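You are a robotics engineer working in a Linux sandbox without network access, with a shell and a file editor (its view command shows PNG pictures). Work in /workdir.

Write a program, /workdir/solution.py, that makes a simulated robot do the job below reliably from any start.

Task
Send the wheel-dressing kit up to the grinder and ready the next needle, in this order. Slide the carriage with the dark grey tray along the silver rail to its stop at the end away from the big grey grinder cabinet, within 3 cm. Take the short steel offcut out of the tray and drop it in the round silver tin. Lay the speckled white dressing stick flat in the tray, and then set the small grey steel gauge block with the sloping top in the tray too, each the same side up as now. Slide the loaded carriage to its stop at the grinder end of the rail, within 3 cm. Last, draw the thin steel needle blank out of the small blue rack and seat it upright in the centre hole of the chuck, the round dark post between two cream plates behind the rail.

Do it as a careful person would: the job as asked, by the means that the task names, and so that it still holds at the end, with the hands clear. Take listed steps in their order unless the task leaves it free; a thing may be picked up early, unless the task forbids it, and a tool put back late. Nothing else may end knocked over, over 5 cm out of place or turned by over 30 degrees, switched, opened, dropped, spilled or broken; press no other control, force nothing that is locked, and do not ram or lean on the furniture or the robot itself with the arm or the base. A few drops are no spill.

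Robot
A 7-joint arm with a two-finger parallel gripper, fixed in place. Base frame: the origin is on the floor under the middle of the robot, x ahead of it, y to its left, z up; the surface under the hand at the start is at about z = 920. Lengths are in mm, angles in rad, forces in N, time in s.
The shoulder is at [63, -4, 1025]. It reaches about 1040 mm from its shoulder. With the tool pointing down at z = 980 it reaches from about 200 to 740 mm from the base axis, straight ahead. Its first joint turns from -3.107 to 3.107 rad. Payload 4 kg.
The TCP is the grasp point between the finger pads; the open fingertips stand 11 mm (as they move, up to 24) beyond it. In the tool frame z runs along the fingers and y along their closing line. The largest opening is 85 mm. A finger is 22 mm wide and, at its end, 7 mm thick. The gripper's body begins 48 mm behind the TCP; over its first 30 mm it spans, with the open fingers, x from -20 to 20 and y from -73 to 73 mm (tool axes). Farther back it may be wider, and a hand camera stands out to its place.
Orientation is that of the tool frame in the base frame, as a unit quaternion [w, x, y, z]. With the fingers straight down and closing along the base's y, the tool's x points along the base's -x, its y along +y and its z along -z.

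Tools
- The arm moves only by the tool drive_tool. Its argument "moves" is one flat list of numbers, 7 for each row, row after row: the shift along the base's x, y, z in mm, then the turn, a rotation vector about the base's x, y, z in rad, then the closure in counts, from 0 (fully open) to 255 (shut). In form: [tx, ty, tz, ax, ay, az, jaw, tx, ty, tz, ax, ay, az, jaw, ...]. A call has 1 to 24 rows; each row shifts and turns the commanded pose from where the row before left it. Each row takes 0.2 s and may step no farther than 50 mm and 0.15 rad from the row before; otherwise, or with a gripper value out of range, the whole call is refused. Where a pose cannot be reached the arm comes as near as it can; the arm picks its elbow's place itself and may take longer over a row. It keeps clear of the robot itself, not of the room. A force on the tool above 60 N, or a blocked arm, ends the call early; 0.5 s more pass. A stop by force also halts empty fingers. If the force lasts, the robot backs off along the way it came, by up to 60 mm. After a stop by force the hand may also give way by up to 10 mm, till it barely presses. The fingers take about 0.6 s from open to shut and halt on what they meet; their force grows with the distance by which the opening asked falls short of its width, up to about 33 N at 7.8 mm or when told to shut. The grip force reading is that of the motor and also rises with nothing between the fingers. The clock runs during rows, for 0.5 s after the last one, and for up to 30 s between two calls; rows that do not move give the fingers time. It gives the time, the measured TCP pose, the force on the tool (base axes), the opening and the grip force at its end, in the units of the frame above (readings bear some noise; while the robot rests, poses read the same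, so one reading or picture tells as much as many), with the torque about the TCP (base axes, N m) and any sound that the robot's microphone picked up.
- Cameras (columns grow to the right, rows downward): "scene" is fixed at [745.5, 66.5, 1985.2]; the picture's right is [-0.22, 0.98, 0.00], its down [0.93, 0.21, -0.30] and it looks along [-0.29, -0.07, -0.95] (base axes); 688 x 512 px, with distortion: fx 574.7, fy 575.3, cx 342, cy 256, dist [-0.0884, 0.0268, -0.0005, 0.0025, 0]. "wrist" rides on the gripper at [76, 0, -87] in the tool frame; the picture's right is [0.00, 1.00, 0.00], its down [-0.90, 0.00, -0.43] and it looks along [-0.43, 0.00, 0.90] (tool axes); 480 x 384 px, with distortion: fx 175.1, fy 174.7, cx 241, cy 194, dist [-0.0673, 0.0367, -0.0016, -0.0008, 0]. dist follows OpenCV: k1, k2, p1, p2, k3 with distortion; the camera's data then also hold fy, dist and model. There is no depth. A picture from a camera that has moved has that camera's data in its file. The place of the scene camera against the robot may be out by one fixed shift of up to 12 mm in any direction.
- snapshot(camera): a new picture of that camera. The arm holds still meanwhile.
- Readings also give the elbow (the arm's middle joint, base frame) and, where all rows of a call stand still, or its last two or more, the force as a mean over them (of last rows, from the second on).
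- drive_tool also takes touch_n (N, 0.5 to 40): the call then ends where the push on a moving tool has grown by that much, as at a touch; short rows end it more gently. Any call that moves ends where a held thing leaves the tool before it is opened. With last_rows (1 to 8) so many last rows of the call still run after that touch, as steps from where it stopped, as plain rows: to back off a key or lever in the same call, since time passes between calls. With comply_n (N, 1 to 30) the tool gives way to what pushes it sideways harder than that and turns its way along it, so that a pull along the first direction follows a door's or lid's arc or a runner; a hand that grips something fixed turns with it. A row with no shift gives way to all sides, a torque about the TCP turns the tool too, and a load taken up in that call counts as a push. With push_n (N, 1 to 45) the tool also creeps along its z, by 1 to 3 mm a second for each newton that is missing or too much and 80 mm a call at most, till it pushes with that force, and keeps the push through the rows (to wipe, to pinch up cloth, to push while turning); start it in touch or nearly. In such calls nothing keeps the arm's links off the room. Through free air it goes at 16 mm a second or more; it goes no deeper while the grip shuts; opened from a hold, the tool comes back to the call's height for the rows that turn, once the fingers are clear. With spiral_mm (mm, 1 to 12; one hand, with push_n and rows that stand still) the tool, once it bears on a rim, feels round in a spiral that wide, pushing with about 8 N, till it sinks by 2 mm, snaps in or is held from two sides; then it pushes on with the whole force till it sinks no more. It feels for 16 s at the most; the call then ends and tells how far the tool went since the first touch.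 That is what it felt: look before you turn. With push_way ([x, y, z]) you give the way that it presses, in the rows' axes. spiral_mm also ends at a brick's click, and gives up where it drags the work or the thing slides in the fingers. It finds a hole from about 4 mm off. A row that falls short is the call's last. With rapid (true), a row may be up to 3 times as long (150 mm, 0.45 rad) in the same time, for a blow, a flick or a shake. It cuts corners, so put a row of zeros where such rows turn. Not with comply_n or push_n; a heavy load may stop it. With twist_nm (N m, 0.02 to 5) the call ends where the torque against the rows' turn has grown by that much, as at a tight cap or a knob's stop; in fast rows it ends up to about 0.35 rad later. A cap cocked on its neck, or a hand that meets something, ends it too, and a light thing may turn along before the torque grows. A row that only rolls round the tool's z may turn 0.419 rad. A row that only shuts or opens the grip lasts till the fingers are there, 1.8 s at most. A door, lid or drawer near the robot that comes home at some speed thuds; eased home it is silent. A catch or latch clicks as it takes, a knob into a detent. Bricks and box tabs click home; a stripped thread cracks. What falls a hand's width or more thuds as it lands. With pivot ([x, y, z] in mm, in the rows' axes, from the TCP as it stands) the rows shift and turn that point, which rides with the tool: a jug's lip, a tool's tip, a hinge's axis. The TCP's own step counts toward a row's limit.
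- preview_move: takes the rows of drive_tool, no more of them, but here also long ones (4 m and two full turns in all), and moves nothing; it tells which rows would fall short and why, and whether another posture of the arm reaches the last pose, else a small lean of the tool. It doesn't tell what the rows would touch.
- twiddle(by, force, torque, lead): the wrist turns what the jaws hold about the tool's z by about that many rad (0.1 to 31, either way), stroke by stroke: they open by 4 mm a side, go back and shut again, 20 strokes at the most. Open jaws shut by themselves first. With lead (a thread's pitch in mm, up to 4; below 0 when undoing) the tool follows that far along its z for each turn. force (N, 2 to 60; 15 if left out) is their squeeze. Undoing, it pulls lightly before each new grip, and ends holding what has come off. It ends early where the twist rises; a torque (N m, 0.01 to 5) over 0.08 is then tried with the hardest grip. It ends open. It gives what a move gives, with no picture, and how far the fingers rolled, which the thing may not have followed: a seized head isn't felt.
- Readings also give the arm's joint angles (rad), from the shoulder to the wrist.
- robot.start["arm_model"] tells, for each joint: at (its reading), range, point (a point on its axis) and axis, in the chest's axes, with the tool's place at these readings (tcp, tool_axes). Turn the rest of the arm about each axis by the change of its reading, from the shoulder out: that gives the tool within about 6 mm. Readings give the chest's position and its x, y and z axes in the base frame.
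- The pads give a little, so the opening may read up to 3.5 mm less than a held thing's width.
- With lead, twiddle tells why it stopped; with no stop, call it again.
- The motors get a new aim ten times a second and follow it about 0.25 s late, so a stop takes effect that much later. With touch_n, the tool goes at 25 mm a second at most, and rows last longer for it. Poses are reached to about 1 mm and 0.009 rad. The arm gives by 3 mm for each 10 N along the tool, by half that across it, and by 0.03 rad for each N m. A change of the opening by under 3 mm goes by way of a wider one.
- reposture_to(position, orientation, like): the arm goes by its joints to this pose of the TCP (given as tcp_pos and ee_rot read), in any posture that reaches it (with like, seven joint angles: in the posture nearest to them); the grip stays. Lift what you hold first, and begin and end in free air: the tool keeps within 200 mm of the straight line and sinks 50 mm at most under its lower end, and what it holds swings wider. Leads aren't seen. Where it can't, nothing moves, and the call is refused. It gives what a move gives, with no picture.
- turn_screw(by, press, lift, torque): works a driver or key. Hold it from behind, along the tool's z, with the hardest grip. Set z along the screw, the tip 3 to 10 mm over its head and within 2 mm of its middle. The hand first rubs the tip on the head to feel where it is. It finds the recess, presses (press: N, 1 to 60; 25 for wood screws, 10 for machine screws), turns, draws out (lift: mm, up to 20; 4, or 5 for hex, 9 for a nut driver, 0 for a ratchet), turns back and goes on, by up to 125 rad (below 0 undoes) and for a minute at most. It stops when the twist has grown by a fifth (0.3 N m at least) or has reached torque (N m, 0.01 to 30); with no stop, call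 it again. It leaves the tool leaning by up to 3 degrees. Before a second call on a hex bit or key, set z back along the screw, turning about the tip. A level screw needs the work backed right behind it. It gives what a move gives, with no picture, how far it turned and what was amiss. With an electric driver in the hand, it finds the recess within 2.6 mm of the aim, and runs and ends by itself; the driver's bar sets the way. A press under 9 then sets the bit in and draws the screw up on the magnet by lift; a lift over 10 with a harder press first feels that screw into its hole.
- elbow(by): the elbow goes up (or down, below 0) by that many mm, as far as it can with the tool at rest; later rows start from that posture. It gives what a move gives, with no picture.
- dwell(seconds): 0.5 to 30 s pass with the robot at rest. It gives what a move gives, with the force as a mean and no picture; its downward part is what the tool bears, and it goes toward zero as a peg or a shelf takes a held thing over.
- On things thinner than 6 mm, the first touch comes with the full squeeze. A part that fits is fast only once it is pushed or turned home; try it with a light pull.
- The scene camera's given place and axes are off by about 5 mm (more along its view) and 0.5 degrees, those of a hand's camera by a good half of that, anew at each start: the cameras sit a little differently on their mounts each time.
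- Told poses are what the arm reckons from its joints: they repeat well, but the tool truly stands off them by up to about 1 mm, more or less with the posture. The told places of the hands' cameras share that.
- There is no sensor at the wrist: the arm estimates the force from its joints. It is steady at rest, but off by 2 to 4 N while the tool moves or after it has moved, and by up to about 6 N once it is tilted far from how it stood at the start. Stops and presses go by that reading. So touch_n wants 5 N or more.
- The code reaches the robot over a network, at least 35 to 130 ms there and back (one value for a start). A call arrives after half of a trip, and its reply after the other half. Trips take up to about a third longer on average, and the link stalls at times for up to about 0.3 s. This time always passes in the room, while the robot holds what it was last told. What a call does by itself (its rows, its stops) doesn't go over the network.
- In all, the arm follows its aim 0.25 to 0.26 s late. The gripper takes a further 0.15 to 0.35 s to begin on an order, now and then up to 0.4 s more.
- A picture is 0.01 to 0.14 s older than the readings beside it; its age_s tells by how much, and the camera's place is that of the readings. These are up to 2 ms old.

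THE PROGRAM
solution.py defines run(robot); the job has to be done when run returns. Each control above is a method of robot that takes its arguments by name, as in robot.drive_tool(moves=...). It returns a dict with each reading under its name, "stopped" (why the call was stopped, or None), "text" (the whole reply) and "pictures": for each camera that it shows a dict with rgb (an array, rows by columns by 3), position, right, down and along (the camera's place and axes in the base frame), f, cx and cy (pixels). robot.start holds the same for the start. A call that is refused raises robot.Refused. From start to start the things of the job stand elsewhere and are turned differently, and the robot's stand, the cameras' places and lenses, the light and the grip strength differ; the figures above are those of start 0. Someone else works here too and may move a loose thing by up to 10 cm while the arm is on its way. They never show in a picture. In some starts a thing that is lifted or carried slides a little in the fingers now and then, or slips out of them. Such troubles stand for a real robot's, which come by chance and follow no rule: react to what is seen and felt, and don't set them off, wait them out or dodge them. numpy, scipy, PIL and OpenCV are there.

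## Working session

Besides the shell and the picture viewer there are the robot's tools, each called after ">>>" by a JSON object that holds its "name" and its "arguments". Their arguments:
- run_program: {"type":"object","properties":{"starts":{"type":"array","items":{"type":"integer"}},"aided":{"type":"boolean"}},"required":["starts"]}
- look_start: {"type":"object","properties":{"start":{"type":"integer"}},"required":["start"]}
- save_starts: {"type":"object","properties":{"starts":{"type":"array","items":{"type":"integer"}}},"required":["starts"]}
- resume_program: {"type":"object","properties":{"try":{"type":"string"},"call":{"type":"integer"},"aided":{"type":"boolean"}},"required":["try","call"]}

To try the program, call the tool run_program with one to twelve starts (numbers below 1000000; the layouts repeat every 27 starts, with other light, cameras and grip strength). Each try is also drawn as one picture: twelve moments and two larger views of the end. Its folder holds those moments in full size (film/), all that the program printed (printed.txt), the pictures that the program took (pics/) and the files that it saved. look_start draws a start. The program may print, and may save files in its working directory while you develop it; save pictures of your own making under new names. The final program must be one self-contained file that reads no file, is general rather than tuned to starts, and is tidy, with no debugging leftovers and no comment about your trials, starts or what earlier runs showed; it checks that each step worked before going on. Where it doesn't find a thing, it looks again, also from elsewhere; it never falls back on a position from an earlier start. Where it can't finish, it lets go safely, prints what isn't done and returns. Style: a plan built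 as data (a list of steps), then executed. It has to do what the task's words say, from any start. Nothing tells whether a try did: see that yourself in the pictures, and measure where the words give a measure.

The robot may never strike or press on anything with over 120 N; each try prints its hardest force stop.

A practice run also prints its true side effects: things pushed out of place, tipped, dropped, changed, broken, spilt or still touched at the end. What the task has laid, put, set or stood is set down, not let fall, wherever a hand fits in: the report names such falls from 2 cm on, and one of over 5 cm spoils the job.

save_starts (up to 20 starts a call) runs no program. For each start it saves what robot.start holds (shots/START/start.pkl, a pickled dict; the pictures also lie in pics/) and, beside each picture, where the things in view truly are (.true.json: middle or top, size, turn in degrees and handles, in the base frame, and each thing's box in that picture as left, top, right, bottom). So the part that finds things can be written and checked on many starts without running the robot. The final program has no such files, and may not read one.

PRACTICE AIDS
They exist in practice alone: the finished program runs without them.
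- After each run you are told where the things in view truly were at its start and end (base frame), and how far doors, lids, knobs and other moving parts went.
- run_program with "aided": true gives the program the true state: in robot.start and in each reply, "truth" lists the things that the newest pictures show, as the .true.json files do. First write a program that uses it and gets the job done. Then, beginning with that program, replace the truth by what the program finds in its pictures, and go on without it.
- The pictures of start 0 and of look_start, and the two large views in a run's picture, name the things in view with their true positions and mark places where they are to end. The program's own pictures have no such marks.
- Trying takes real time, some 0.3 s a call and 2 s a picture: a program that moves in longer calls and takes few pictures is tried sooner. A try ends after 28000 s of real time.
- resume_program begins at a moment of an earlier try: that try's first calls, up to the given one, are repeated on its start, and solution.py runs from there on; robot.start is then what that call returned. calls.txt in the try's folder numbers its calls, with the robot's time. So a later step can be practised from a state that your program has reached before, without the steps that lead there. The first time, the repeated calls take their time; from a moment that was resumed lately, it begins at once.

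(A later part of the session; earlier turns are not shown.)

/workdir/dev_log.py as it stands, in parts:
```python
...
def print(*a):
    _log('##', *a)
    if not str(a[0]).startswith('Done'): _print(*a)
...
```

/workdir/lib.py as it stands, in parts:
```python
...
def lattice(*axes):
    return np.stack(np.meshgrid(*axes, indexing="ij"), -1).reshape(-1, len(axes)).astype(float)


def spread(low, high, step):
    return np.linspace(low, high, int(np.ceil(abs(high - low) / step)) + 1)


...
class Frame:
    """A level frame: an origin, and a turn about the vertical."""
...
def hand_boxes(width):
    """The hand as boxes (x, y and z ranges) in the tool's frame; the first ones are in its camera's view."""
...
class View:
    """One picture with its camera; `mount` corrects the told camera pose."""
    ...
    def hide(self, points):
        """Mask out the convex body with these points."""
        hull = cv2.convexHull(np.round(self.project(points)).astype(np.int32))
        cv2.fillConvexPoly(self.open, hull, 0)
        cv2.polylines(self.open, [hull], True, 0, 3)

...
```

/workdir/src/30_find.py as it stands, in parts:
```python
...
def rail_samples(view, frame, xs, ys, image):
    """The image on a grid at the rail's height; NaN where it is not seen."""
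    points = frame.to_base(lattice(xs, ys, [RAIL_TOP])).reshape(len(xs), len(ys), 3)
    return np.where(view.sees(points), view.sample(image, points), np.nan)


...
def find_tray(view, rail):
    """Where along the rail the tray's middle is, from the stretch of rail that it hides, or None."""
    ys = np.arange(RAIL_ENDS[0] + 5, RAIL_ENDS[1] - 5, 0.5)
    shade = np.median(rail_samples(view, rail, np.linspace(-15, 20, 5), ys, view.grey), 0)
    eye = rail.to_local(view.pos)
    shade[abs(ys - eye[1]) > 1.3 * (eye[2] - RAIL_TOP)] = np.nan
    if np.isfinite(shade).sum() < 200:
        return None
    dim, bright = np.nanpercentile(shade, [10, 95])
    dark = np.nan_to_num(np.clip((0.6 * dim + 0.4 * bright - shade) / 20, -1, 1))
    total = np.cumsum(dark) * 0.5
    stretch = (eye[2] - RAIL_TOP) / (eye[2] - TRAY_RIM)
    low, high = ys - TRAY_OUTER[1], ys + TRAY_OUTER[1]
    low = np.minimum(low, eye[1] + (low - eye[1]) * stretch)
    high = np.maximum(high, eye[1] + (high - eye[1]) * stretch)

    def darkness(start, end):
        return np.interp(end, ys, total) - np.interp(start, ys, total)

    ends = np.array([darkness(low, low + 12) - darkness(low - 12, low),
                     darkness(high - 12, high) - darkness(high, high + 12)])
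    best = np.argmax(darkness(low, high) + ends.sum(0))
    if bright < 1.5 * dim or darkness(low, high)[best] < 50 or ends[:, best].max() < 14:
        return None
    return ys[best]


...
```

```bash
cd /workdir && cat src/60_steps.py build.py dev_log.py dev_truth.py
```

```text
# ---------------------------------------------------------------- the steps

def survey(job):
    """Calibrate the hand's camera, then find the machine and the loose things."""
    arm = job.arm
    arm.open_to(WIDE_OPEN)
    rail = None
    for y in (np.clip(arm.pos[1], -110, 250), 260, -110):
        pos = np.array([380.0, y, BENCH + 270])
        arm.shift(pos - arm.pos, 40)
        arm.unwind(pos, tool_rot(np.pi / 2))
        if arm.mount is None:
            arm.mount = calibrate_mount(arm.hand_view(), arm.pos, arm.rot)
        overview = arm.scene_view()
        band = find_rail(overview)
        rail = band and find_chuck(overview, band, 700)
        if rail and arm.mount is not None:
            break
    else:
        raise Setback("the rail and the chuck cannot be made out")
    job.rail = rail
    views = [job.station_view(y) for y in STATIONS[::-1]]
    rail = refine_rail(views, rail)
    rail = rail and (find_chuck(views[1], rail, 45) or rail)
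    trays = [find_tray(view, rail) for view in (views[2], views[1], overview)] if rail else []
    trays = [tray for tray in trays if tray is not None]
    if not trays:
        raise Setback("the rail and the tray cannot be made out")
    job.rail, job.tray = rail, np.median(trays)
    sightings = [thing for view in views for thing in job.spot(view).values()]
    job.things = {thing.shape: thing for thing in sorted(sightings, key=lambda thing: thing.score)}


def surveyed(job):
    return job.rail is not None and job.tray is not None


def slide_carriage(job, way):
    """Push the tray's end with the shut fingers until the carriage is felt to stop."""
    arm, rail = job.arm, job.rail
    job.locate_tray(way)
    ahead = rail.axes[:, 1] * way
    behind = TRAY_OUTER[1] + FINGER_HALF
    start = rail.to_base([TRAY_X - 33, job.tray - way * (behind + 14), TRAY_RIM - 13 + finger_reach(0)])
    arm.shut()
    job.travel(start + UP * 25, tool_rot(rail.yaw + way * np.pi / 2))
    if arm.lower(start[2]):
        raise Setback("the fingers met something behind the tray")

    def room():
        return way * (STOPS[way] - rail.to_local(arm.pos)[1]) - behind

    arm.shift(ahead * max(room() - 12, 1), 45, touch=22)
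    for _ in range(6):
        before = arm.pos
        if arm.shift(ahead * 45, 2, touch=18) and (arm.pos - before) @ ahead < 3:
            break
        if room() > 60:
            arm.shift(ahead * (room() - 12), 45, touch=22)
    job.tray = STOPS[way] - way * room()
    arm.shift(-ahead * 12)
    arm.shift(UP * HOVER)
    for shape in (STICK, BLOCK):
        if shape in job.things and job.things[shape].origin[2] == TRAY_FLOOR:
            del job.things[shape]


def carriage_at_stop(job, way):
    job.locate_tray(way)
    return abs(job.tray - STOPS[way]) < 22


def scrap_offcut(job):
    arm = job.arm
    job.things.setdefault(OFFCUT, Thing(OFFCUT, job.tray_frame().origin, 0))
    job.pick(OFFCUT)
    for _ in range(4):
        tin = job.locate(TIN)
        rots = [tool_rot(arm.bearing(tin.origin) + roll) for roll in np.linspace(-2, 2, 11)]
        pos = tin.origin + UP * (finger_reach(0) + 14)
        hand, others = hand_points(18), job.obstacles(without=TIN)
        rot = max(rots, key=lambda r: min(clearance(pos + hand @ r.T, others), 25) - abs(arm.attitude(pos, r)[2]))
        job.travel(pos + UP * 65, rot)
        seen = find_thing(arm.hand_view(), job.rail, zone_around(job.rail, tin.origin, 12), TIN, 0.35, 2)
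        if seen and np.linalg.norm(seen.origin - tin.origin) < 8:
            break
    else:
        raise Setback("the tin does not stay put")
    if arm.lower(pos[2], touch=6) and arm.pos[2] > pos[2] + 22:
        raise Setback("the hand met the tin")
    arm.open_to(18)
    arm.shift(UP * 65, 20)


def offcut_in_tin(job):
    tin = job.things[TIN]
    view = job.look_down(tin.origin, BENCH + 165)
    return True


def load_tray(job, shape, wish):
    job.pick(shape)
    job.set_down(job.plan_place(wish))


def lies_in_tray(job, shape, _wish=None):
    thing = job.locate(shape)
    return thing.origin[2] == TRAY_FLOOR and job.margin_in_tray(thing) > -1.5


def locate_needle(job):
    """The needle in the rack: the mouth of its hole, its own place there and its way up."""
    for _ in range(3):
        rack = job.locate(RACK)
        rot = tool_rot(job.arm.bearing(rack.origin) + 1.5)
        views = [job.look_down(rack.to_base([x, y, 0]), BENCH + 170, rot) for x, y in ((-75, 55), (75, 55))]
        mouths = rack.to_base(lattice(RACK_HOLES, [0], [RACK.height]))
        mouth, place, axis, score = find_upright(views, mouths)
        if score > 0.25:
            return mouth, place, axis
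    raise Setback("no needle is to be seen in the rack")


def draw_needle(job):
    arm = job.arm
    mouth, place, axis = locate_needle(job)
    rot = tool_rot(arm.bearing(mouth) + 2.7, -0.45)
    across = rot[:, 1]
    axis = unit(axis - across * (axis @ across))
    place = place - across * ((place - mouth) @ across)
    pos = place + axis * 33 - 5 * rot[:, 2]
    arm.open_to(30)
    job.travel(pos + UP * 80, rot)
    arm.hand_view()
    arm.shift(-UP * 50, 12)
    arm.follow((pos, rot), step=8)
    arm.hand_view()
    job.close_on(Hold(NEEDLE, NEEDLE.width, None, None))
    job.tip = arm.rot.T @ (place - axis * RACK_DEPTH - arm.pos)
    job.axis = arm.rot.T @ axis
    arm.hand_view()
    arm.shift(axis * (RACK_DEPTH + 10), 6)
    arm.hand_view()


def seat_needle(job):
    arm, rail = job.arm, job.rail
    draw_needle(job)
    bore = rail.to_base([CHUCK_X, 0, CHUCK_TOP])
    rot = tool_rot(arm.bearing(bore) + 2.75, -0.45)
    rot = turn(np.cross(rot @ job.axis, UP)) @ rot
    sight = rot @ (job.tip - arm.eye)
    backdrop = rail.to_base([6, 20, RAIL_TOP])
    pos = backdrop + sight * (CHUCK_TOP + 12 - RAIL_TOP) / sight[2] - rot @ job.tip
    job.travel(pos, rot, pos[2])
    view = arm.hand_view()
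    tip = arm.pos + arm.rot @ job.tip
    seen = find_tip(view, tip, UP)
    print("tip", seen is not None and view.at_height(seen, tip[2]) - tip)
    if seen is not None:
        job.tip = arm.rot.T @ (view.at_height(seen, tip[2]) - arm.pos)
    arm.follow((bore + UP * 12 - rot @ job.tip, rot), step=20)
    view = arm.hand_view()
    found = find_bore(view, bore)
    print("bore", bore, found)
    bore = found
    for _ in range(5):
        miss = bore + UP * 4 - (arm.pos + arm.rot @ job.tip)
        print("miss", miss)
        if np.linalg.norm(miss[:2]) < 0.25 and abs(miss[2]) < 1.5:
            break
        arm.shift(miss, 4)
    arm.hand_view()
    blocked = arm.shift(-UP * 12, 1.0, touch=6)
    print("blocked", blocked, arm.pos + arm.rot @ job.tip - bore)
    arm.hand_view()
    if blocked:
        arm.drive([np.zeros(6)] * 2, push_n=8, spiral_mm=3, push_way=[0, 0, -1])
        print(arm.reading["text"].splitlines()[-1], arm.pos + arm.rot @ job.tip - bore)
    arm.shift(-UP * 40, 2.0, touch=8)
    print("seated", arm.pos + arm.rot @ job.tip - bore)
    arm.hand_view()
    arm.open_to(25)
    arm.shift(-rot[:, 2] * 85, 15)
    arm.hand_view()


def needle_seated(job):
    return True


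def withdraw(job):
    pos = at_level(job.rail.to_base([-200, 0, 0]), BENCH + 240)
    job.travel(pos, job.arm.rot)


def hands_clear(job):
    return job.arm.held is None and job.arm.pos[2] > TRAVEL_Z


# ---------------------------------------------------------------- the plan

Step = namedtuple("Step", "text act check args", defaults=[()])

PLAN = [
    Step("look over the bench", survey, surveyed),
    Step("slide the carriage to its stop away from the grinder", slide_carriage, carriage_at_stop, (AWAY,)),
    Step("drop the offcut in the tin", scrap_offcut, offcut_in_tin),
    Step("lay the dressing stick in the tray", load_tray, lies_in_tray, (STICK, (-18, 20))),
    Step("set the gauge block in the tray", load_tray, lies_in_tray, (BLOCK, (18, -70))),
    Step("slide the carriage to its stop at the grinder", slide_carriage, carriage_at_stop, (TO_GRINDER,)),
    Step("seat the needle in the chuck", seat_needle, needle_seated),
    Step("take the hand away", withdraw, hands_clear),
]
ATTEMPTS = 1


def attempt(job, step):
    for _ in range(ATTEMPTS):
        try:
            step.act(job, *step.args)
            if step.check(job, *step.args):
                return True
            print(f"{step.text}: the check failed")
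        except (Setback, job.arm.robot.Refused) as trouble:
            print(f"{step.text}: {trouble}")
    return False


def run(robot):
    job = Job(robot)
    for number, step in enumerate(PLAN):
        if not attempt(job, step):
            print("Not done: " + "; ".join(left.text for left in PLAN[number:]))
            return
        print(f"Done: {step.text}")
import glob,sys
s=''.join(open(f).read() for f in sorted(glob.glob('src/*.py'))).rstrip()+'\n'
open('lib.py','w').write(s)
for extra in sys.argv[1:]: s+='\n\n'+open(extra).read()
open('solution.py','w').write(s)
import pickle as _pk, time as _tm, traceback as _tb
np.set_printoptions(precision=2, suppress=True, linewidth=200)
_T = {}; _L = []; _J = []
_NAMES = {RACK:'blue needle rack',TIN:'scrap tin',STICK:'white dressing stick',BLOCK:'angle gauge block',OFFCUT:'steel offcut',CARDS:'banded card pack',NEEDLE:'needle blank'}
_print = print
def _log(*a): _L.append(' '.join(str(x) for x in a))
def print(*a):
    _log('##', *a)
    if not str(a[0]).startswith('Done'): _print(*a)
class _Spy:
    def __init__(s, r):
        s.r = r; s.start = r.start; s.Refused = r.Refused; s.n = 0; s.note(r.start)
    def note(s, out):
        for t in out.get('truth') or []: _T[t['name']] = t
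    def __getattr__(s, name):
        def call(**kw):
            out = getattr(s.r, name)(**kw); s.n += 1; s.note(out)
            if name == 'snapshot':
                j = _J[0]; pic = dict(out['pictures'][kw['camera']]); pic['rgb'] = cv2.imencode('.png', pic['rgb'])[1]
                _pk.dump(dict(pic=pic, cam=kw['camera'], mount=j.arm.mount, pos=j.arm.pos, rot=j.arm.rot, width=j.arm.width, T=dict(_T), rail=j.rail and (j.rail.origin, j.rail.yaw), tray=j.tray, held=j.arm.held and (j.arm.held.shape.name, *j.arm.held[1:])), open('v%03d.pkl' % s.n, 'wb'))
                _log(s.n, 'snap', kw['camera'], *[(t['name'][-6:], t['centre'], t['yaw'], t['tilt']) for t in out.get('truth') or [] if j.arm.held and t['name'] == _NAMES[j.arm.held.shape]])
            elif 'tcp_pos' in out:
                m = np.reshape(kw.get('moves', [0] * 7), (-1, 7))
                _log(s.n, name[:5], len(m), m[:, :3].sum(0).round(1), int(m[-1, 6]), {k: v for k, v in kw.items() if k not in ('moves', 'like', 'position', 'orientation')} or '', 't', out['clock'], 'p', out['tcp_pos'], 'F', out['ft_force'], 'w', out['width'], 'q3', out['joint angles'][2], (out['stopped'] or '')[:60], *[l for l in out['text'].splitlines() if 'sound' in l or 'heard' in l])
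            return out
        return call
_init = Job.__init__
def _init2(s, r): _init(s, r); _J.append(s)
Job.__init__ = _init2
_find_thing = find_thing
def find_thing(view, rail, zone, shape, *a, **k):
    t = _find_thing(view, rail, zone, shape, *a, **k)
    if t or zone.xs[1] - zone.xs[0] < 30:
        tr = _T.get(_NAMES.get(shape))
        _log('    saw', shape.name, *([t.origin.round(1), round(np.degrees(t.yaw) % 180), round(float(t.score), 2), 'err', (t.origin - tr['centre'])[:2].round(1) if tr else ''] if t else ['NOTHING']))
    return t
_pg = Job.plan_grasp
def _pg2(s, t):
    g = _pg(s, t); _log('    grasp', g.pos, 'z', g.rot[:, 2], 'y', g.rot[:, 1], g.opening, g.hold.pos, 'gap', round(clearance(g.pos + hand_points(g.opening) @ g.rot.T, s.obstacles(t.origin[2], t.shape)), 1)); return g
Job.plan_grasp = _pg2
_run = run
def run(robot):
    t = _tm.process_time(); w = _tm.time()
    try: _run(_Spy(robot))
    except Exception: print(_tb.format_exc())
    finally:
        j = _J[0]; _log('cpu', _tm.process_time() - t, 'wall', _tm.time() - w, 'rail', j.rail and (j.rail.to_base([CHUCK_X, 0, 0]), j.rail.yaw), j.tray, j.arm.mount)
        open('log.txt', 'w').write('\n'.join(_L) + '\n')
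_vision = find_thing
def find_thing(view, rail, zone, shape, *a, **k):
    _vision(view, rail, zone, shape, *a, **k)
    t = _T.get(_NAMES[shape])
    if not t: return None
    x, y, _ = rail.to_local(t['centre'])
    if not (zone.xs[0] < x < zone.xs[1] and zone.ys[0] < y < zone.ys[1] and abs(t['foot_top_z'][0] - zone.floor) < 8): return None
    return Thing(shape, at_level(t['centre'], zone.floor), np.radians(t['yaw'] + (90 if shape in (BLOCK, OFFCUT) else 0)))
```

```bash
cd /workdir && ls runs/009_start0 | head -80 && cut -c1-220 runs/009_start0/log.txt; cat mont.py
```

```text
calls.txt
film
film.png
log.txt
pics
printed.txt
solution.py
v003.pkl
v004.pkl
v006.pkl
v008.pkl
v010.pkl
v012.pkl
v022.pkl
v024.pkl
v027.pkl
v035.pkl
v038.pkl
v043.pkl
v045.pkl
v048.pkl
v060.pkl
v062.pkl
v066.pkl
v078.pkl
v080.pkl
v083.pkl
v086.pkl
v089.pkl
v092.pkl
v095.pkl
1 drive 1 [-13.6   0.    0. ] 0  t 1.3 p [379.8, 237.5, 1190.1] F [1.2, -0.1, -0.5] w 85.1 q3 0.003 
2 repos 1 [0 0 0] 0  t 6.5 p [380.3, 237.8, 1189.7] F [1.4, -1.1, 1.2] w 85.1 q3 0.035 
3 snap wrist
4 snap scene
5 drive 6 [136.3 108.7 -24.7] 0  t 9.0 p [516.5, 345.8, 1165.0] F [-0.6, -0.7, 0.3] w 85.1 q3 0.019 
6 snap wrist
7 drive 10 [  -9.2 -346.4    0. ] 0  t 11.6 p [507.2, -0.9, 1166.0] F [0.1, 0.3, 1.2] w 85.1 q3 0.068 
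8 snap wrist
9 drive 10 [   0.1 -339.7   -1. ] 0  t 14.3 p [507.0, -340.1, 1163.7] F [0.7, -0.9, 0.1] w 85.1 q3 0.202 
10 snap wrist
    saw dressing stick [429.3 350.4 920. ] 6 0.84 err [0.3 1.4]
    saw rack [449.5   9.1 920. ] 180 0.85 err [-0.5  1.1]
    saw gauge block [419.3  99.5 920. ] 141 0.83 err [-0.7 -0.5]
    saw tin [ 358.8 -263.9  920. ] 180 0.77 err [-0.2  0.1]
## Done: look over the bench
11 drive 4 [ 91.   24.4 -58.7] 0  t 20.9 p [598.2, -315.7, 1105.2] F [-0.6, -1.2, 2.2] w 85.1 q3 0.126 
12 snap wrist
13 drive 4 [0. 0. 0.] 255  t 23.1 p [597.9, -315.7, 1106.0] F [-0.6, -1.2, 2.0] w 0.0 q3 0.126 
14 drive 3 [  2.2  18.7 -77.3] 255  t 24.4 p [600.5, -296.2, 1028.2] F [0.7, -0.6, 1.0] w 0.0 q3 0.115 
15 drive 5 [  0.    0.  -24.5] 255 {'touch_n': 8.0} t 25.9 p [600.6, -296.8, 1004.5] F [1.1, -1.6, 1.5] w 0.0 q3 0.154 
16 drive 8 [  0.4 359.8   0. ] 255 {'touch_n': 22} t 40.9 p [600.4, 59.5, 1003.6] F [-0.8, -7.8, 0.1] w 0.0 q3 0.105 
17 drive 23 [ 0. 45.  0.] 255 {'touch_n': 18} t 44.5 p [600.1, 71.1, 1003.9] F [1.7, -4.1, -0.2] w 0.0 q3 0.108 stopped in row 15: the force on the tool changed by as much 
18 drive 23 [ 0. 45.  0.] 255 {'touch_n': 18} t 47.0 p [600.1, 71.2, 1004.0] F [2.1, -4.1, -0.4] w 0.0 q3 0.108 stopped in row 9: the force on the tool changed by as much a
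19 drive 1 [ -0. -12.   0.] 255  t 47.7 p [600.0, 60.4, 1004.0] F [0.8, 0.3, -0.1] w 0.0 q3 0.103 
20 drive 2 [ 0.  0. 45.] 255  t 48.8 p [600.0, 59.8, 1048.7] F [0.4, -1.3, -0.8] w 0.0 q3 0.099 
21 drive 3 [ -4.5 -15.6  56.3] 255  t 50.0 p [595.7, 44.1, 1105.4] F [0.1, -0.9, -0.9] w 0.0 q3 0.086 
22 snap wrist
## Done: slide the carriage to its stop away from the grinder
23 drive 4 [ 35.2  70.2 -56.4] 255  t 51.5 p [630.7, 114.8, 1048.5] F [0.1, -1.3, 1.2] w 0.0 q3 0.117 
24 snap wrist
    saw rack [451.    9.6 920. ] 179 0.79 err [1.  1.6]
    saw gauge block [421.5 100.4 920. ] 131 0.6 err [1.5 0.4]
    grasp [ 630.    180.   1010.28] z [ 0.  0. -1.] y [ 1. -0.  0.] 23 [ 0.    0.   26.28] gap 10.6
25 drive 3 [0. 0. 0.] 185  t 55.3 p [630.7, 114.7, 1049.0] F [0.0, -0.9, 1.2] w 22.9 q3 0.115 
26 drive 3 [-0.7 65.3  6.3] 185  t 56.5 p [629.9, 180.2, 1055.3] F [0.0, -2.8, 1.0] w 22.9 q3 0.056 
27 snap wrist
    saw offcut [630.3 179.5 984. ] 89 0.65 err [ 0.3 -0.5]
28 drive 8 [  0.   0. -39.] 185 {'touch_n': 8.0} t 58.8 p [630.0, 180.0, 1015.5] F [1.3, -2.0, 1.5] w 22.9 q3 0.051 
29 drive 14 [  0.   0. -14.] 185 {'touch_n': 6} t 61.8 p [630.0, 179.7, 1008.8] F [0.4, -2.1, 1.0] w 22.9 q3 0.082 stopped in row 13: the force on the tool changed by as much 
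30 drive 1 [0.  0.  0.8] 185  t 62.6 p [630.0, 179.9, 1009.5] F [0.5, -2.1, -0.5] w 22.9 q3 0.082 
31 drive 4 [0. 0. 0.] 255  t 64.5 p [630.0, 179.9, 1009.6] F [0.5, -2.2, -0.8] w 4.9 q3 0.082 
32 drive 4 [ 0.  0. 45.] 255  t 65.9 p [629.7, 179.9, 1053.8] F [0.1, -0.5, -1.7] w 4.9 q3 0.079 
33 drive 24 [-289.  -402.9   51.2] 255  t 71.2 p [341.9, -223.0, 1105.6] F [0.7, -0.3, 0.0] w 4.9 q3 0.401 
34 drive 5 [-57.8 -80.6   0. ] 255  t 72.8 p [284.2, -303.1, 1105.2] F [1.2, 0.3, -0.5] w 4.9 q3 0.524 
35 snap wrist ('offcut', [282.0, -304.0, 1083.0], -65.0, 83)
    saw tin [ 360.  -263.1  920. ] 180 0.83 err [1.  0.9]
36 drive 11 [74.8 39.1 -0.2] 255  t 77.3 p [359.4, -263.1, 1105.3] F [0.4, -1.2, 1.4] w 4.9 q3 0.693 
37 drive 5 [ -0.4  -0.9 -82.6] 255  t 78.9 p [359.2, -264.5, 1022.5] F [0.8, -0.5, 0.5] w 4.9 q3 0.674 
38 snap wrist ('offcut', [359.0, -264.0, 1000.0], -132.0, 89)
    saw tin [ 361.1 -264.2  920. ] 180 0.77 err [ 2.1 -0.2]
39 drive 13 [  0.    0.  -64.8] 255 {'touch_n': 6} t 82.2 p [358.9, -264.4, 957.8] F [1.6, -0.7, 1.2] w 4.9 q3 0.646 
40 drive 3 [0. 0. 0.] 200  t 83.8 p [358.8, -264.5, 957.6] F [1.5, -0.3, 1.2] w 18.0 q3 0.646 
41 drive 4 [ 0.  0. 65.] 200  t 85.1 p [359.4, -264.1, 1023.4] F [0.4, -1.8, -1.1] w 18.0 q3 0.66 
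42 drive 4 [-64.7  56.9  61.6] 200  t 86.5 p [293.9, -207.0, 1084.1] F [0.9, -1.8, 0.3] w 18.0 q3 0.653 
43 snap wrist
## Done: drop the offcut in the tin
44 drive 18 [ 72.8 497.1  20.9] 200  t 90.8 p [367.9, 289.2, 1104.9] F [0.6, -1.5, -0.3] w 18.0 q3 -0.066 
45 snap wrist
    saw rack [451.   12.5 920. ] 1 0.85 err [1.  4.5]
    saw dressing stick [430.1 350.4 920. ] 6 0.85 err [1.1 1.4]
    saw gauge block [422.1 102.3 920. ] 141 0.68 err [2.1 2.3]
    grasp [429.   349.   946.09] z [ 0.  0. -1.] y [ 0.09 -1.    0.  ] 43 [ 0.    0.   26.09] gap 66.3
46 drive 3 [0. 0. 0.] 127  t 94.5 p [368.0, 288.9, 1104.9] F [0.5, -0.9, -0.4] w 42.8 q3 -0.066 
47 drive 6 [  61.    60.1 -113.8] 127  t 96.3 p [428.6, 349.6, 990.6] F [-0.5, -1.7, 0.2] w 42.8 q3 0.065 
48 snap wrist
    saw dressing stick [431.  349.6 920. ] 6 0.82 err [2.  0.6]
49 drive 9 [  0.    0.  -44.5] 127 {'touch_n': 8.0} t 99.0 p [428.7, 349.3, 946.9] F [0.5, -0.4, 0.8] w 42.8 q3 0.059 
50 drive 4 [0. 0. 0.] 255  t 100.8 p [428.4, 349.2, 946.8] F [0.7, -0.9, 0.3] w 24.8 q3 0.059 
51 drive 4 [ 0.  0. 45.] 255  t 102.2 p [429.0, 349.1, 991.7] F [0.0, -1.0, -1.4] w 24.8 q3 0.059 
52 drive 19 [ 192.7 -129.1  113.3] 255  t 107.4 p [621.7, 219.0, 1104.7] F [-0.5, -0.3, -2.2] w 24.8 q3 -0.178 
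53 drive 3 [ -0.    1.  -49.6] 255  t 108.5 p [621.1, 220.3, 1055.6] F [0.6, -0.4, -1.9] w 24.8 q3 -0.188 
54 drive 8 [  0.    0.  -39.5] 255 {'touch_n': 8.0} t 110.7 p [622.2, 220.6, 1016.7] F [1.3, -0.4, 0.0] w 24.8 q3 -0.192 
55 drive 9 [  0.    0.  -12.6] 255 {'touch_n': 7} t 113.0 p [622.1, 220.6, 1010.9] F [1.5, -0.7, 1.2] w 24.8 q3 -0.162 stopped in row 9: the force on the tool changed by as much a
56 drive 6 [ 0.  0. -6.] 255 {'touch_n': 7} t 115.0 p [622.2, 220.4, 1010.8] F [1.0, -0.5, 1.0] w 24.8 q3 -0.162 stopped in row 6: the force on the tool changed by as much a
57 drive 3 [0. 0. 0.] 148  t 116.5 p [622.3, 220.5, 1010.7] F [0.7, -0.6, 0.3] w 35.3 q3 -0.162 
58 drive 3 [ 0.  0. 45.] 148  t 117.7 p [621.9, 220.4, 1055.2] F [-0.5, -0.7, -0.7] w 35.3 q3 -0.162 
59 drive 4 [  0.3 -86.2  49.8] 148  t 119.1 p [622.4, 134.0, 1105.3] F [-0.3, -0.6, 1.0] w 35.3 q3 -0.12 
60 snap wrist
    saw rack [450.3   9.7 920. ] 180 0.81 err [0.3 1.7]
    saw gauge block [420.8 100.6 920. ] 137 0.77 err [0.8 0.6]
## Done: lay the dressing stick in the tray
61 drive 8 [-210.7 -119.4   -0.3] 148  t 124.6 p [411.3, 14.0, 1105.0] F [0.6, 0.5, 0.5] w 35.3 q3 -0.113 
62 snap wrist
    saw rack [449.9   9.3 920. ] 1 0.85 err [-0.1  1.3]
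    saw gauge block [420.  100.6 920. ] 141 0.85 err [0.  0.6]
    grasp [420.  100.  945.8] z [ 0.  0. -1.] y [-0.62 -0.79  0.  ] 48 [ 0.   0.  25.8] gap 13.6
63 drive 3 [0. 0. 0.] 112  t 128.2 p [411.7, 14.2, 1105.0] F [0.4, 0.2, 0.3] w 47.2 q3 -0.115 
64 drive 17 [ 8.3 85.8  0. ] 112  t 132.3 p [419.6, 101.0, 1105.4] F [-0.1, -1.1, 1.3] w 47.2 q3 -0.003 
65 drive 4 [   0.4   -1.  -114.6] 112  t 133.7 p [419.8, 100.3, 991.0] F [0.1, -0.6, 1.3] w 47.2 q3 -0.009 
66 snap wrist
    saw gauge block [422.   99.4 920. ] 140 0.64 err [ 2.  -0.6]
67 drive 10 [  0.    0.  -45.2] 112 {'touch_n': 8.0} t 136.4 p [420.1, 100.4, 945.9] F [0.1, -1.5, 1.3] w 47.2 q3 -0.007 
68 drive 4 [0. 0. 0.] 255  t 138.4 p [420.1, 100.3, 946.0] F [0.5, -1.1, 0.7] w 30.1 q3 -0.007 
69 drive 4 [ 0.  0. 45.] 255  t 139.8 p [419.3, 99.9, 990.5] F [-0.1, -1.0, -2.2] w 30.1 q3 -0.007 
70 drive 17 [232.3  20.1 114.5] 255  t 144.4 p [652.0, 119.8, 1104.9] F [-0.1, 0.3, -2.7] w 30.1 q3 -0.065 
71 drive 4 [ -0.4   0.2 -50.1] 255  t 145.8 p [651.8, 120.4, 1054.8] F [-0.7, -0.1, -2.1] w 30.1 q3 -0.07 
72 drive 8 [  0.   0. -39.] 255 {'touch_n': 8.0} t 147.9 p [651.8, 120.6, 1015.7] F [-0.1, -0.8, -2.2] w 30.1 q3 -0.072 
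73 drive 8 [  0.    0.  -11.9] 255 {'touch_n': 7} t 150.1 p [651.8, 120.6, 1010.3] F [0.2, -0.5, -1.8] w 30.1 q3 -0.07 stopped in row 8: the force on the tool changed by as much a
74 drive 6 [ 0.  0. -6.] 255 {'touch_n': 7} t 151.9 p [651.9, 120.5, 1010.3] F [0.1, -0.7, -1.6] w 30.1 q3 -0.07 stopped in row 6: the force on the tool changed by as much a
75 drive 3 [0. 0. 0.] 133  t 153.5 p [651.9, 120.5, 1010.3] F [0.6, -0.4, 0.1] w 40.3 q3 -0.07 
76 drive 3 [ 0.  0. 45.] 133  t 154.7 p [651.9, 120.2, 1054.5] F [1.5, -1.1, 0.3] w 40.3 q3 -0.066 
77 drive 4 [-86.1  -0.5  50.5] 133  t 156.1 p [564.6, 119.9, 1105.6] F [0.2, -1.2, 0.5] w 40.3 q3 -0.08 
78 snap wrist
    saw gauge block [654.5 121.4 984. ] 180 0.79 err [2.5 0.4]
## Done: set the gauge block in the tray
79 drive 13 [ 41.6 243.5  -0.6] 133  t 162.8 p [607.3, 363.8, 1105.4] F [0.4, -0.3, -0.1] w 40.3 q3 0.206 
80 snap wrist
81 drive 24 [ -89.6 -465.5   55. ] 133  t 168.2 p [518.4, -102.1, 1160.5] F [1.1, -1.3, 1.3] w 40.3 q3 -0.162 
82 drive 3 [ -7.5 -38.8   4.6] 133  t 169.4 p [511.4, -141.1, 1165.1] F [0.1, -0.7, 0.5] w 40.3 q3 -0.182 
83 snap wrist
84 drive 24 [ 87.5 465.7 -55.5] 133  t 174.8 p [597.8, 324.3, 1109.6] F [-0.2, -2.4, -0.2] w 40.3 q3 0.187 
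85 drive 3 [ 7.3 38.8 -4.6] 133  t 176.0 p [604.7, 363.1, 1104.6] F [-0.1, -2.1, 1.2] w 40.3 q3 0.218 
86 snap wrist
87 drive 24 [ -87.2 -464.8   55.8] 133  t 181.5 p [518.0, -102.6, 1161.0] F [1.3, 0.7, 0.0] w 40.3 q3 -0.148 
88 drive 3 [ -7.3 -38.7   4.6] 133  t 182.6 p [511.1, -140.7, 1165.3] F [-0.1, 0.3, 0.8] w 40.3 q3 -0.168 
89 snap wrist
90 drive 24 [ 87.8 465.3 -55.7] 133  t 188.1 p [600.2, 324.7, 1109.5] F [0.0, -2.0, -0.2] w 40.3 q3 0.197 
91 drive 3 [ 7.3 38.8 -4.6] 133  t 189.2 p [607.3, 363.6, 1105.1] F [-1.3, -1.4, 0.4] w 40.3 q3 0.225 
92 snap wrist
93 drive 24 [ -89.6 -465.3   55.3] 133  t 194.7 p [518.4, -102.0, 1160.8] F [0.9, -0.6, 0.6] w 40.3 q3 -0.145 
94 drive 3 [ -7.5 -38.8   4.6] 133  t 195.9 p [511.3, -141.0, 1165.6] F [0.2, -0.3, -0.4] w 40.3 q3 -0.164 
95 snap wrist
## slide the carriage to its stop at the grinder: the tray cannot be made out
## Not done: slide the carriage to its stop at the grinder; seat the needle in the chuck; take the hand away
cpu 23.763559047 wall 192.03374004364014 rail (array([737.56, 120.89,   0.  ]), -0.0011037926985884722) 79.0 [-0.95  1.06 -2.31  0.   -0.   -0.  ]
import sys,cv2,numpy as np,pickle
def load(f):
    return cv2.cvtColor(pickle.load(open(f,'rb'))['rgb'],cv2.COLOR_RGB2BGR) if f.endswith('pkl') else cv2.imread(f)
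if __name__=='__main__':
    out,cols,w=sys.argv[1],int(sys.argv[2]),int(sys.argv[3])
    ims=[load(f) for f in sys.argv[4:]]
    h=int(w*ims[0].shape[0]/ims[0].shape[1])
    ims=[cv2.resize(i,(w,h),interpolation=cv2.INTER_CUBIC if w>i.shape[1] else cv2.INTER_AREA) for i in ims]
    while len(ims)%cols: ims.append(np.zeros_like(ims[0]))
    cv2.imwrite(out,np.vstack([np.hstack(ims[i:i+cols]) for i in range(0,len(ims),cols)]))
```

```bash
cd /workdir && cat > mont.py <<'E'
import sys,cv2,numpy as np,pickle
def load(f):
    if not f.endswith('pkl'): return cv2.imread(f)
    d=pickle.load(open(f,'rb'))
    im=cv2.imdecode(d['pic']['rgb'],1) if 'pic' in d else d['rgb']
    im=cv2.cvtColor(im,cv2.COLOR_RGB2BGR)
    cv2.putText(im,'/'.join(f.split('/')[-2:]).replace('_start','_')[:-4],(3,14),0,0.5,(0,255,255),1)
    return im
if __name__=='__main__':
    out,cols,w=sys.argv[1],int(sys.argv[2]),int(sys.argv[3])
    ims=[load(f) for f in sys.argv[4:]]
    h=int(w*ims[0].shape[0]/ims[0].shape[1])
    ims=[cv2.resize(i,(w,h),interpolation=cv2.INTER_CUBIC if w>i.shape[1] else cv2.INTER_AREA) for i in ims]
    while len(ims)%cols: ims.append(np.zeros_like(ims[0]))
    cv2.imwrite(out,np.vstack([np.hstack(ims[i:i+cols]) for i in range(0,len(ims),cols)]))
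E
cat > dv.py <<'E'
import pickle,cv2,numpy as np
from lib import *
np.set_printoptions(precision=2,suppress=True,linewidth=200)
def load(f):
    d=pickle.load(open(f,'rb')); pic=dict(d['pic']); pic['rgb']=cv2.imdecode(pic['rgb'],1)
    v=View(pic,d['mount'] if d['cam']=='wrist' else None)
    if d['cam']=='wrist':
        for box in hand_boxes(d['width'])[0]:
            v.hide(d['pos']+lattice(*[spread(*s,15) for s in box])@d['rot'].T)
    d['view']=v
    if d['rail'] is not None: d['rail']=Frame(*d['rail'])
    return d
E
R=runs/009_start0; python3 mont.py v/m.png 3 480 $R/v012.pkl $R/v022.pkl $R/v080.pkl $R/v083.pkl $R/v043.pkl $R/v024.pkl
```

```text
(no output)
```

View /workdir/v/m.png

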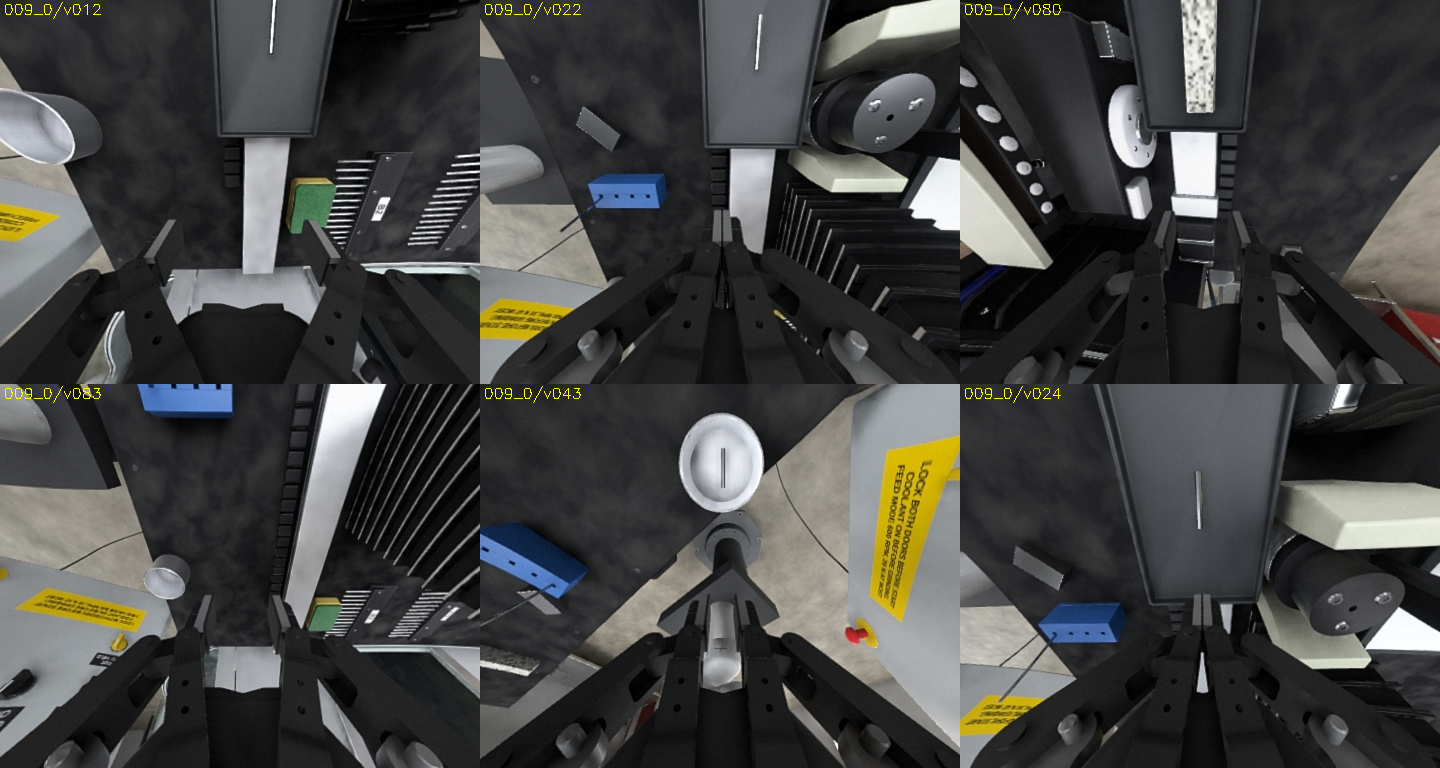

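```bash
cd /workdir && python3 - <<'E'
import re
p='src/30_find.py'; s=open(p).read()
s=s.replace("shade = np.median(rail_samples(view, rail, np.linspace(-15, 20, 5), ys, view.grey), 0)","shade = np.percentile(rail_samples(view, rail, np.linspace(-24, 24, 13), ys, view.grey), 15, axis=0)")
open(p,'w').write(s)
E
echo 'PLAN = [PLAN[0], PLAN[6], PLAN[7]]' > dev_needle.py
python3 build.py dev_log.py dev_needle.py && python3 - <<'E'
from dv import *
for n in (4,6,8,10,12,22,24,60,78,80,83,86,92):
    d=load('runs/009_start0/v%03d.pkl'%n); rail=load('runs/009_start0/v012.pkl')['rail']
    print(n,d['tray'],find_tray(d['view'],rail))
E
```

```text
4 None -276.0
6 None None
8 None -280.5
10 None -279.0
12 -279.0 -276.0
22 79.15569824407063 79.0
24 79.0 None
60 79.0 None
78 79.0 77.5
80 79.0 77.0
83 79.0 None
86 79.0 77.5
92 79.0 77.0
```

>>> {"name": "run_program", "arguments": {"starts": [0], "aided": true}}

```text
start 0: the program ran to its end; ended at 47 s after 31 calls; force stops 0; side effects: blank is still touched; picture: runs/010_start0/film.png
truly, at the start (base frame, mm): shuttle carriage middle [633.0, -150.0, 978.0], slid to 250.0 (shut 0.0, open 600.0); steel offcut middle [630.0, -170.0, 986.0], turned 0.0 degrees; scrap tin middle [359.0, -264.0, 945.0], turned -109.0 degrees; white dressing stick middle [429.0, 349.0, 932.0], turned -175.0 degrees; shuttle tray top [631.0, -150.0, 984.0], turned -90.0 degrees; angle gauge block middle [420.0, 100.0, 932.0], turned -128.0 degrees; needle blank middle [416.0, 6.0, 986.0], turned -90.0 degrees; index chuck bore top [735.0, 117.0, 1000.0], turned -90.0 degrees; blue needle rack middle [450.0, 8.0, 942.0], turned 0.0 degrees; white index wheel middle [704.0, 318.0, 975.0], turned to 0.0 degrees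 (shut 0.0, open 240.0); index chuck middle [735.0, 117.0, 1006.0], turned to 0.0 degrees (shut 0.0, open 240.0); banded card pack middle [452.0, 595.0, 957.0], turned -90.0 degrees; card holder middle [450.0, 595.0, 950.0], turned -90.0 degrees
truly, at the end (base frame, mm): shuttle carriage middle [633.0, -150.0, 978.0], slid to 250.0 (shut 0.0, open 600.0); steel offcut middle [630.0, -170.0, 986.0], turned 0.0 degrees; scrap tin middle [359.0, -264.0, 945.0], turned -109.0 degrees; white dressing stick middle [429.0, 349.0, 932.0], turned -175.0 degrees; shuttle tray top [631.0, -150.0, 984.0], turned -90.0 degrees; angle gauge block middle [420.0, 100.0, 932.0], turned -128.0 degrees; needle blank middle [641.0, 143.0, 1110.0], turned -78.0 degrees; index chuck bore top [735.0, 117.0, 1000.0], turned -90.0 degrees; index chuck middle [735.0, 117.0, 1006.0], turned to 0.0 degrees (shut 0.0, open 240.0); white index wheel middle [704.0, 318.0, 975.0], turned to 0.0 degrees (shut 0.0, open 240.0); needle pallet middle [761.0, -71.0, 1114.0], turned -91.0 degrees; needle pallet middle [760.0, -72.0, 1135.0], turned -90.0 degrees; needle pallet middle [761.0, -73.0, 1155.0], turned -90.0 degrees; needle pallet middle [760.0, -73.0, 1094.0], turned -90.0 degrees; needle pallet middle [760.0, -71.0, 1176.0], turned -91.0 degrees; needle pallet middle [761.0, -72.0, 1073.0], turned -90.0 degrees
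truly, parts that move: shuttle carriage slides from 0 (shut) to 600 (open) mm: 250 at the start, 250 to 250 on the way, 250 at the end; white index wheel turns from 0 (shut) to 240 (open) degrees: 0 at the start, 0 to 0 on the way, 0 at the end; index chuck turns from 0 (shut) to 240 (open) degrees: 0 at the start, 0 to 0 on the way, 0 at the end; speed switch turns from 0 (shut) to 90 (open) degrees: 0 at the start, 0 to 0 on the way, 0 at the end; start button slides from 0 (shut) to 4 (open) mm: -0 at the start, -0 to -0 on the way, -0 at the end; mode switch turns from 0 (shut) to 90 (open) degrees: 0 at the start, 0 to 0 on the way, 0 at the end
tip False
seat the needle in the chuck: the arm did not get where it was sent
Not done: seat the needle in the chuck; take the hand away
```

```bash
cd /workdir && R=runs/010_start0; sed -n '14,$p' $R/log.txt | cut -c1-220; python3 mont.py v/m.png 3 480 $(ls $R/v*.pkl | tail -n +6)
```

```text
    saw tin [ 359.2 -264.1  920. ] 180 0.77 err [ 0.2 -0.1]
## Done: look over the bench
11 drive 9 [-85.9 267.4 -59.6] 0  t 22.3 p [421.2, -72.3, 1105.4] F [0.1, -1.1, 0.2] w 85.1 q3 0.101 
12 snap wrist
    saw rack [451.2   8.  920. ] 1 0.83 err [ 1.2 -0. ]
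    saw tin [ 359.2 -262.7  920. ] 180 0.67 err [0.2 1.3]
13 drive 4 [-49.1  58.6 -15.4] 0  t 25.6 p [371.9, -14.4, 1090.0] F [0.8, -2.4, -0.3] w 85.1 q3 0.047 
14 snap wrist
15 drive 7 [150.1   2.2  15. ] 0  t 27.7 p [522.4, -12.2, 1104.9] F [0.1, -0.5, -0.3] w 85.1 q3 0.106 
16 drive 2 [ -0.4  -0.  -14.9] 0  t 28.6 p [522.0, -12.3, 1089.7] F [1.5, -0.4, 0.6] w 85.1 q3 0.103 
17 snap wrist
18 drive 3 [0. 0. 0.] 165  t 30.7 p [522.0, -12.2, 1090.0] F [1.4, -0.6, 0.3] w 30.4 q3 0.103 
19 drive 13 [-102.2   17.7   15. ] 165  t 33.9 p [419.9, 5.7, 1105.1] F [-0.1, -0.6, -1.0] w 30.4 q3 -0.175 
20 drive 2 [ -0.1  -0.2 -22.6] 165  t 34.9 p [420.0, 5.4, 1082.2] F [1.1, -0.9, 1.2] w 30.4 q3 -0.178 
21 snap wrist
22 drive 5 [  0.   0. -50.] 165  t 36.5 p [419.9, 5.4, 1031.7] F [0.9, -0.7, 1.0] w 30.4 q3 -0.183 
23 drive 5 [ -0.1   0.1 -29.2] 165  t 38.1 p [419.7, 5.4, 1003.3] F [-0.3, -1.1, 1.1] w 30.4 q3 -0.157 
24 snap wrist
25 drive 4 [0. 0. 0.] 255  t 39.9 p [419.6, 5.4, 1003.3] F [-0.4, -1.2, 1.1] w 3.2 q3 -0.157 
26 snap wrist (' blank', [416.0, 7.0, 986.0], -90.0, 3)
27 drive 9 [ 2.5 -1.1 48.9] 255  t 42.3 p [422.8, 5.1, 1052.0] F [0.1, -1.2, -0.4] w 3.2 q3 -0.166 
28 snap wrist (' blank', [419.0, 6.0, 1035.0], -90.0, 3)
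29 drive 16 [206.4 139.2  76.5] 255  t 46.2 p [627.7, 144.4, 1128.5] F [0.7, -0.9, -0.6] w 3.2 q3 -0.241 
30 snap wrist (' blank', [631.0, 146.0, 1111.0], -78.0, 21)
## tip False
31 drive 7 [111.6 -24.   -0. ] 255  t 47.2 p [638.3, 141.6, 1126.9] F [0.2, -0.5, 0.2] w 3.2 q3 -0.223 
## seat the needle in the chuck: the arm did not get where it was sent
## Not done: seat the needle in the chuck; take the hand away
cpu 8.561477554 wall 49.19493055343628 rail (array([737.6 , 120.96,   0.  ]), -0.00042273594621405485) -279.0 [-0.87  1.18 -2.25  0.   -0.   -0.  ]
```

View /workdir/v/m.png

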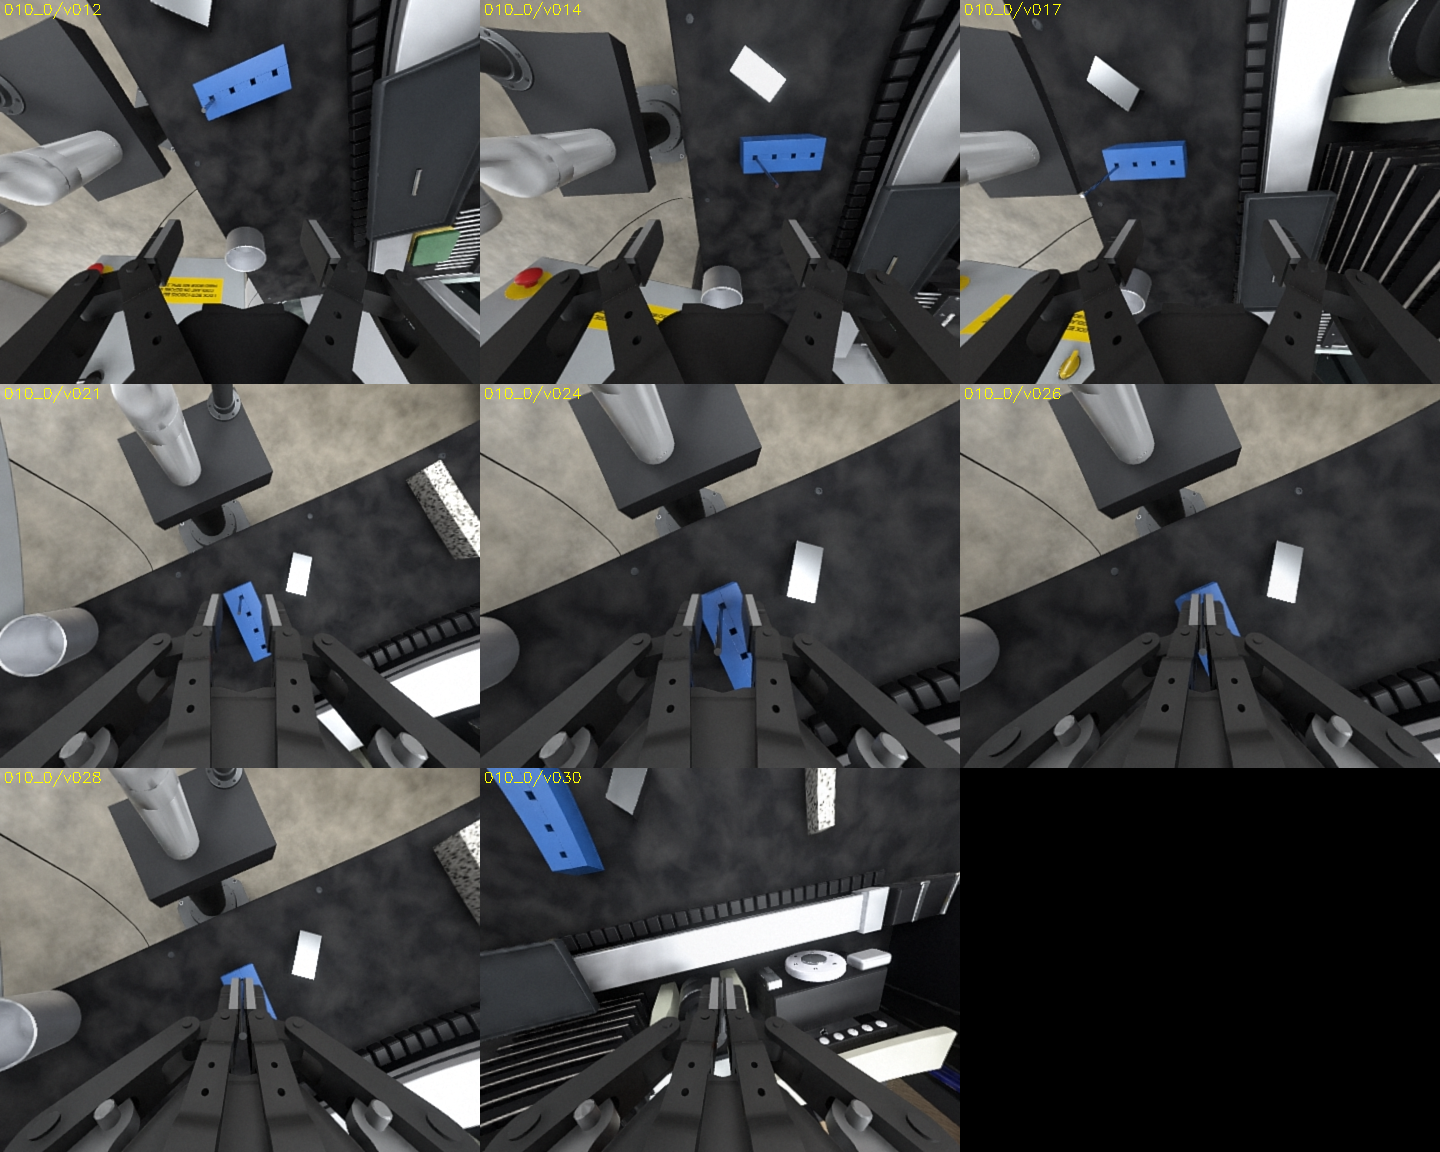

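```bash
cd /workdir && sed -i 's/, -0.45)/, 0.45)/' src/60_steps.py && python3 build.py dev_log.py dev_needle.py
```

```text
(no output)
```

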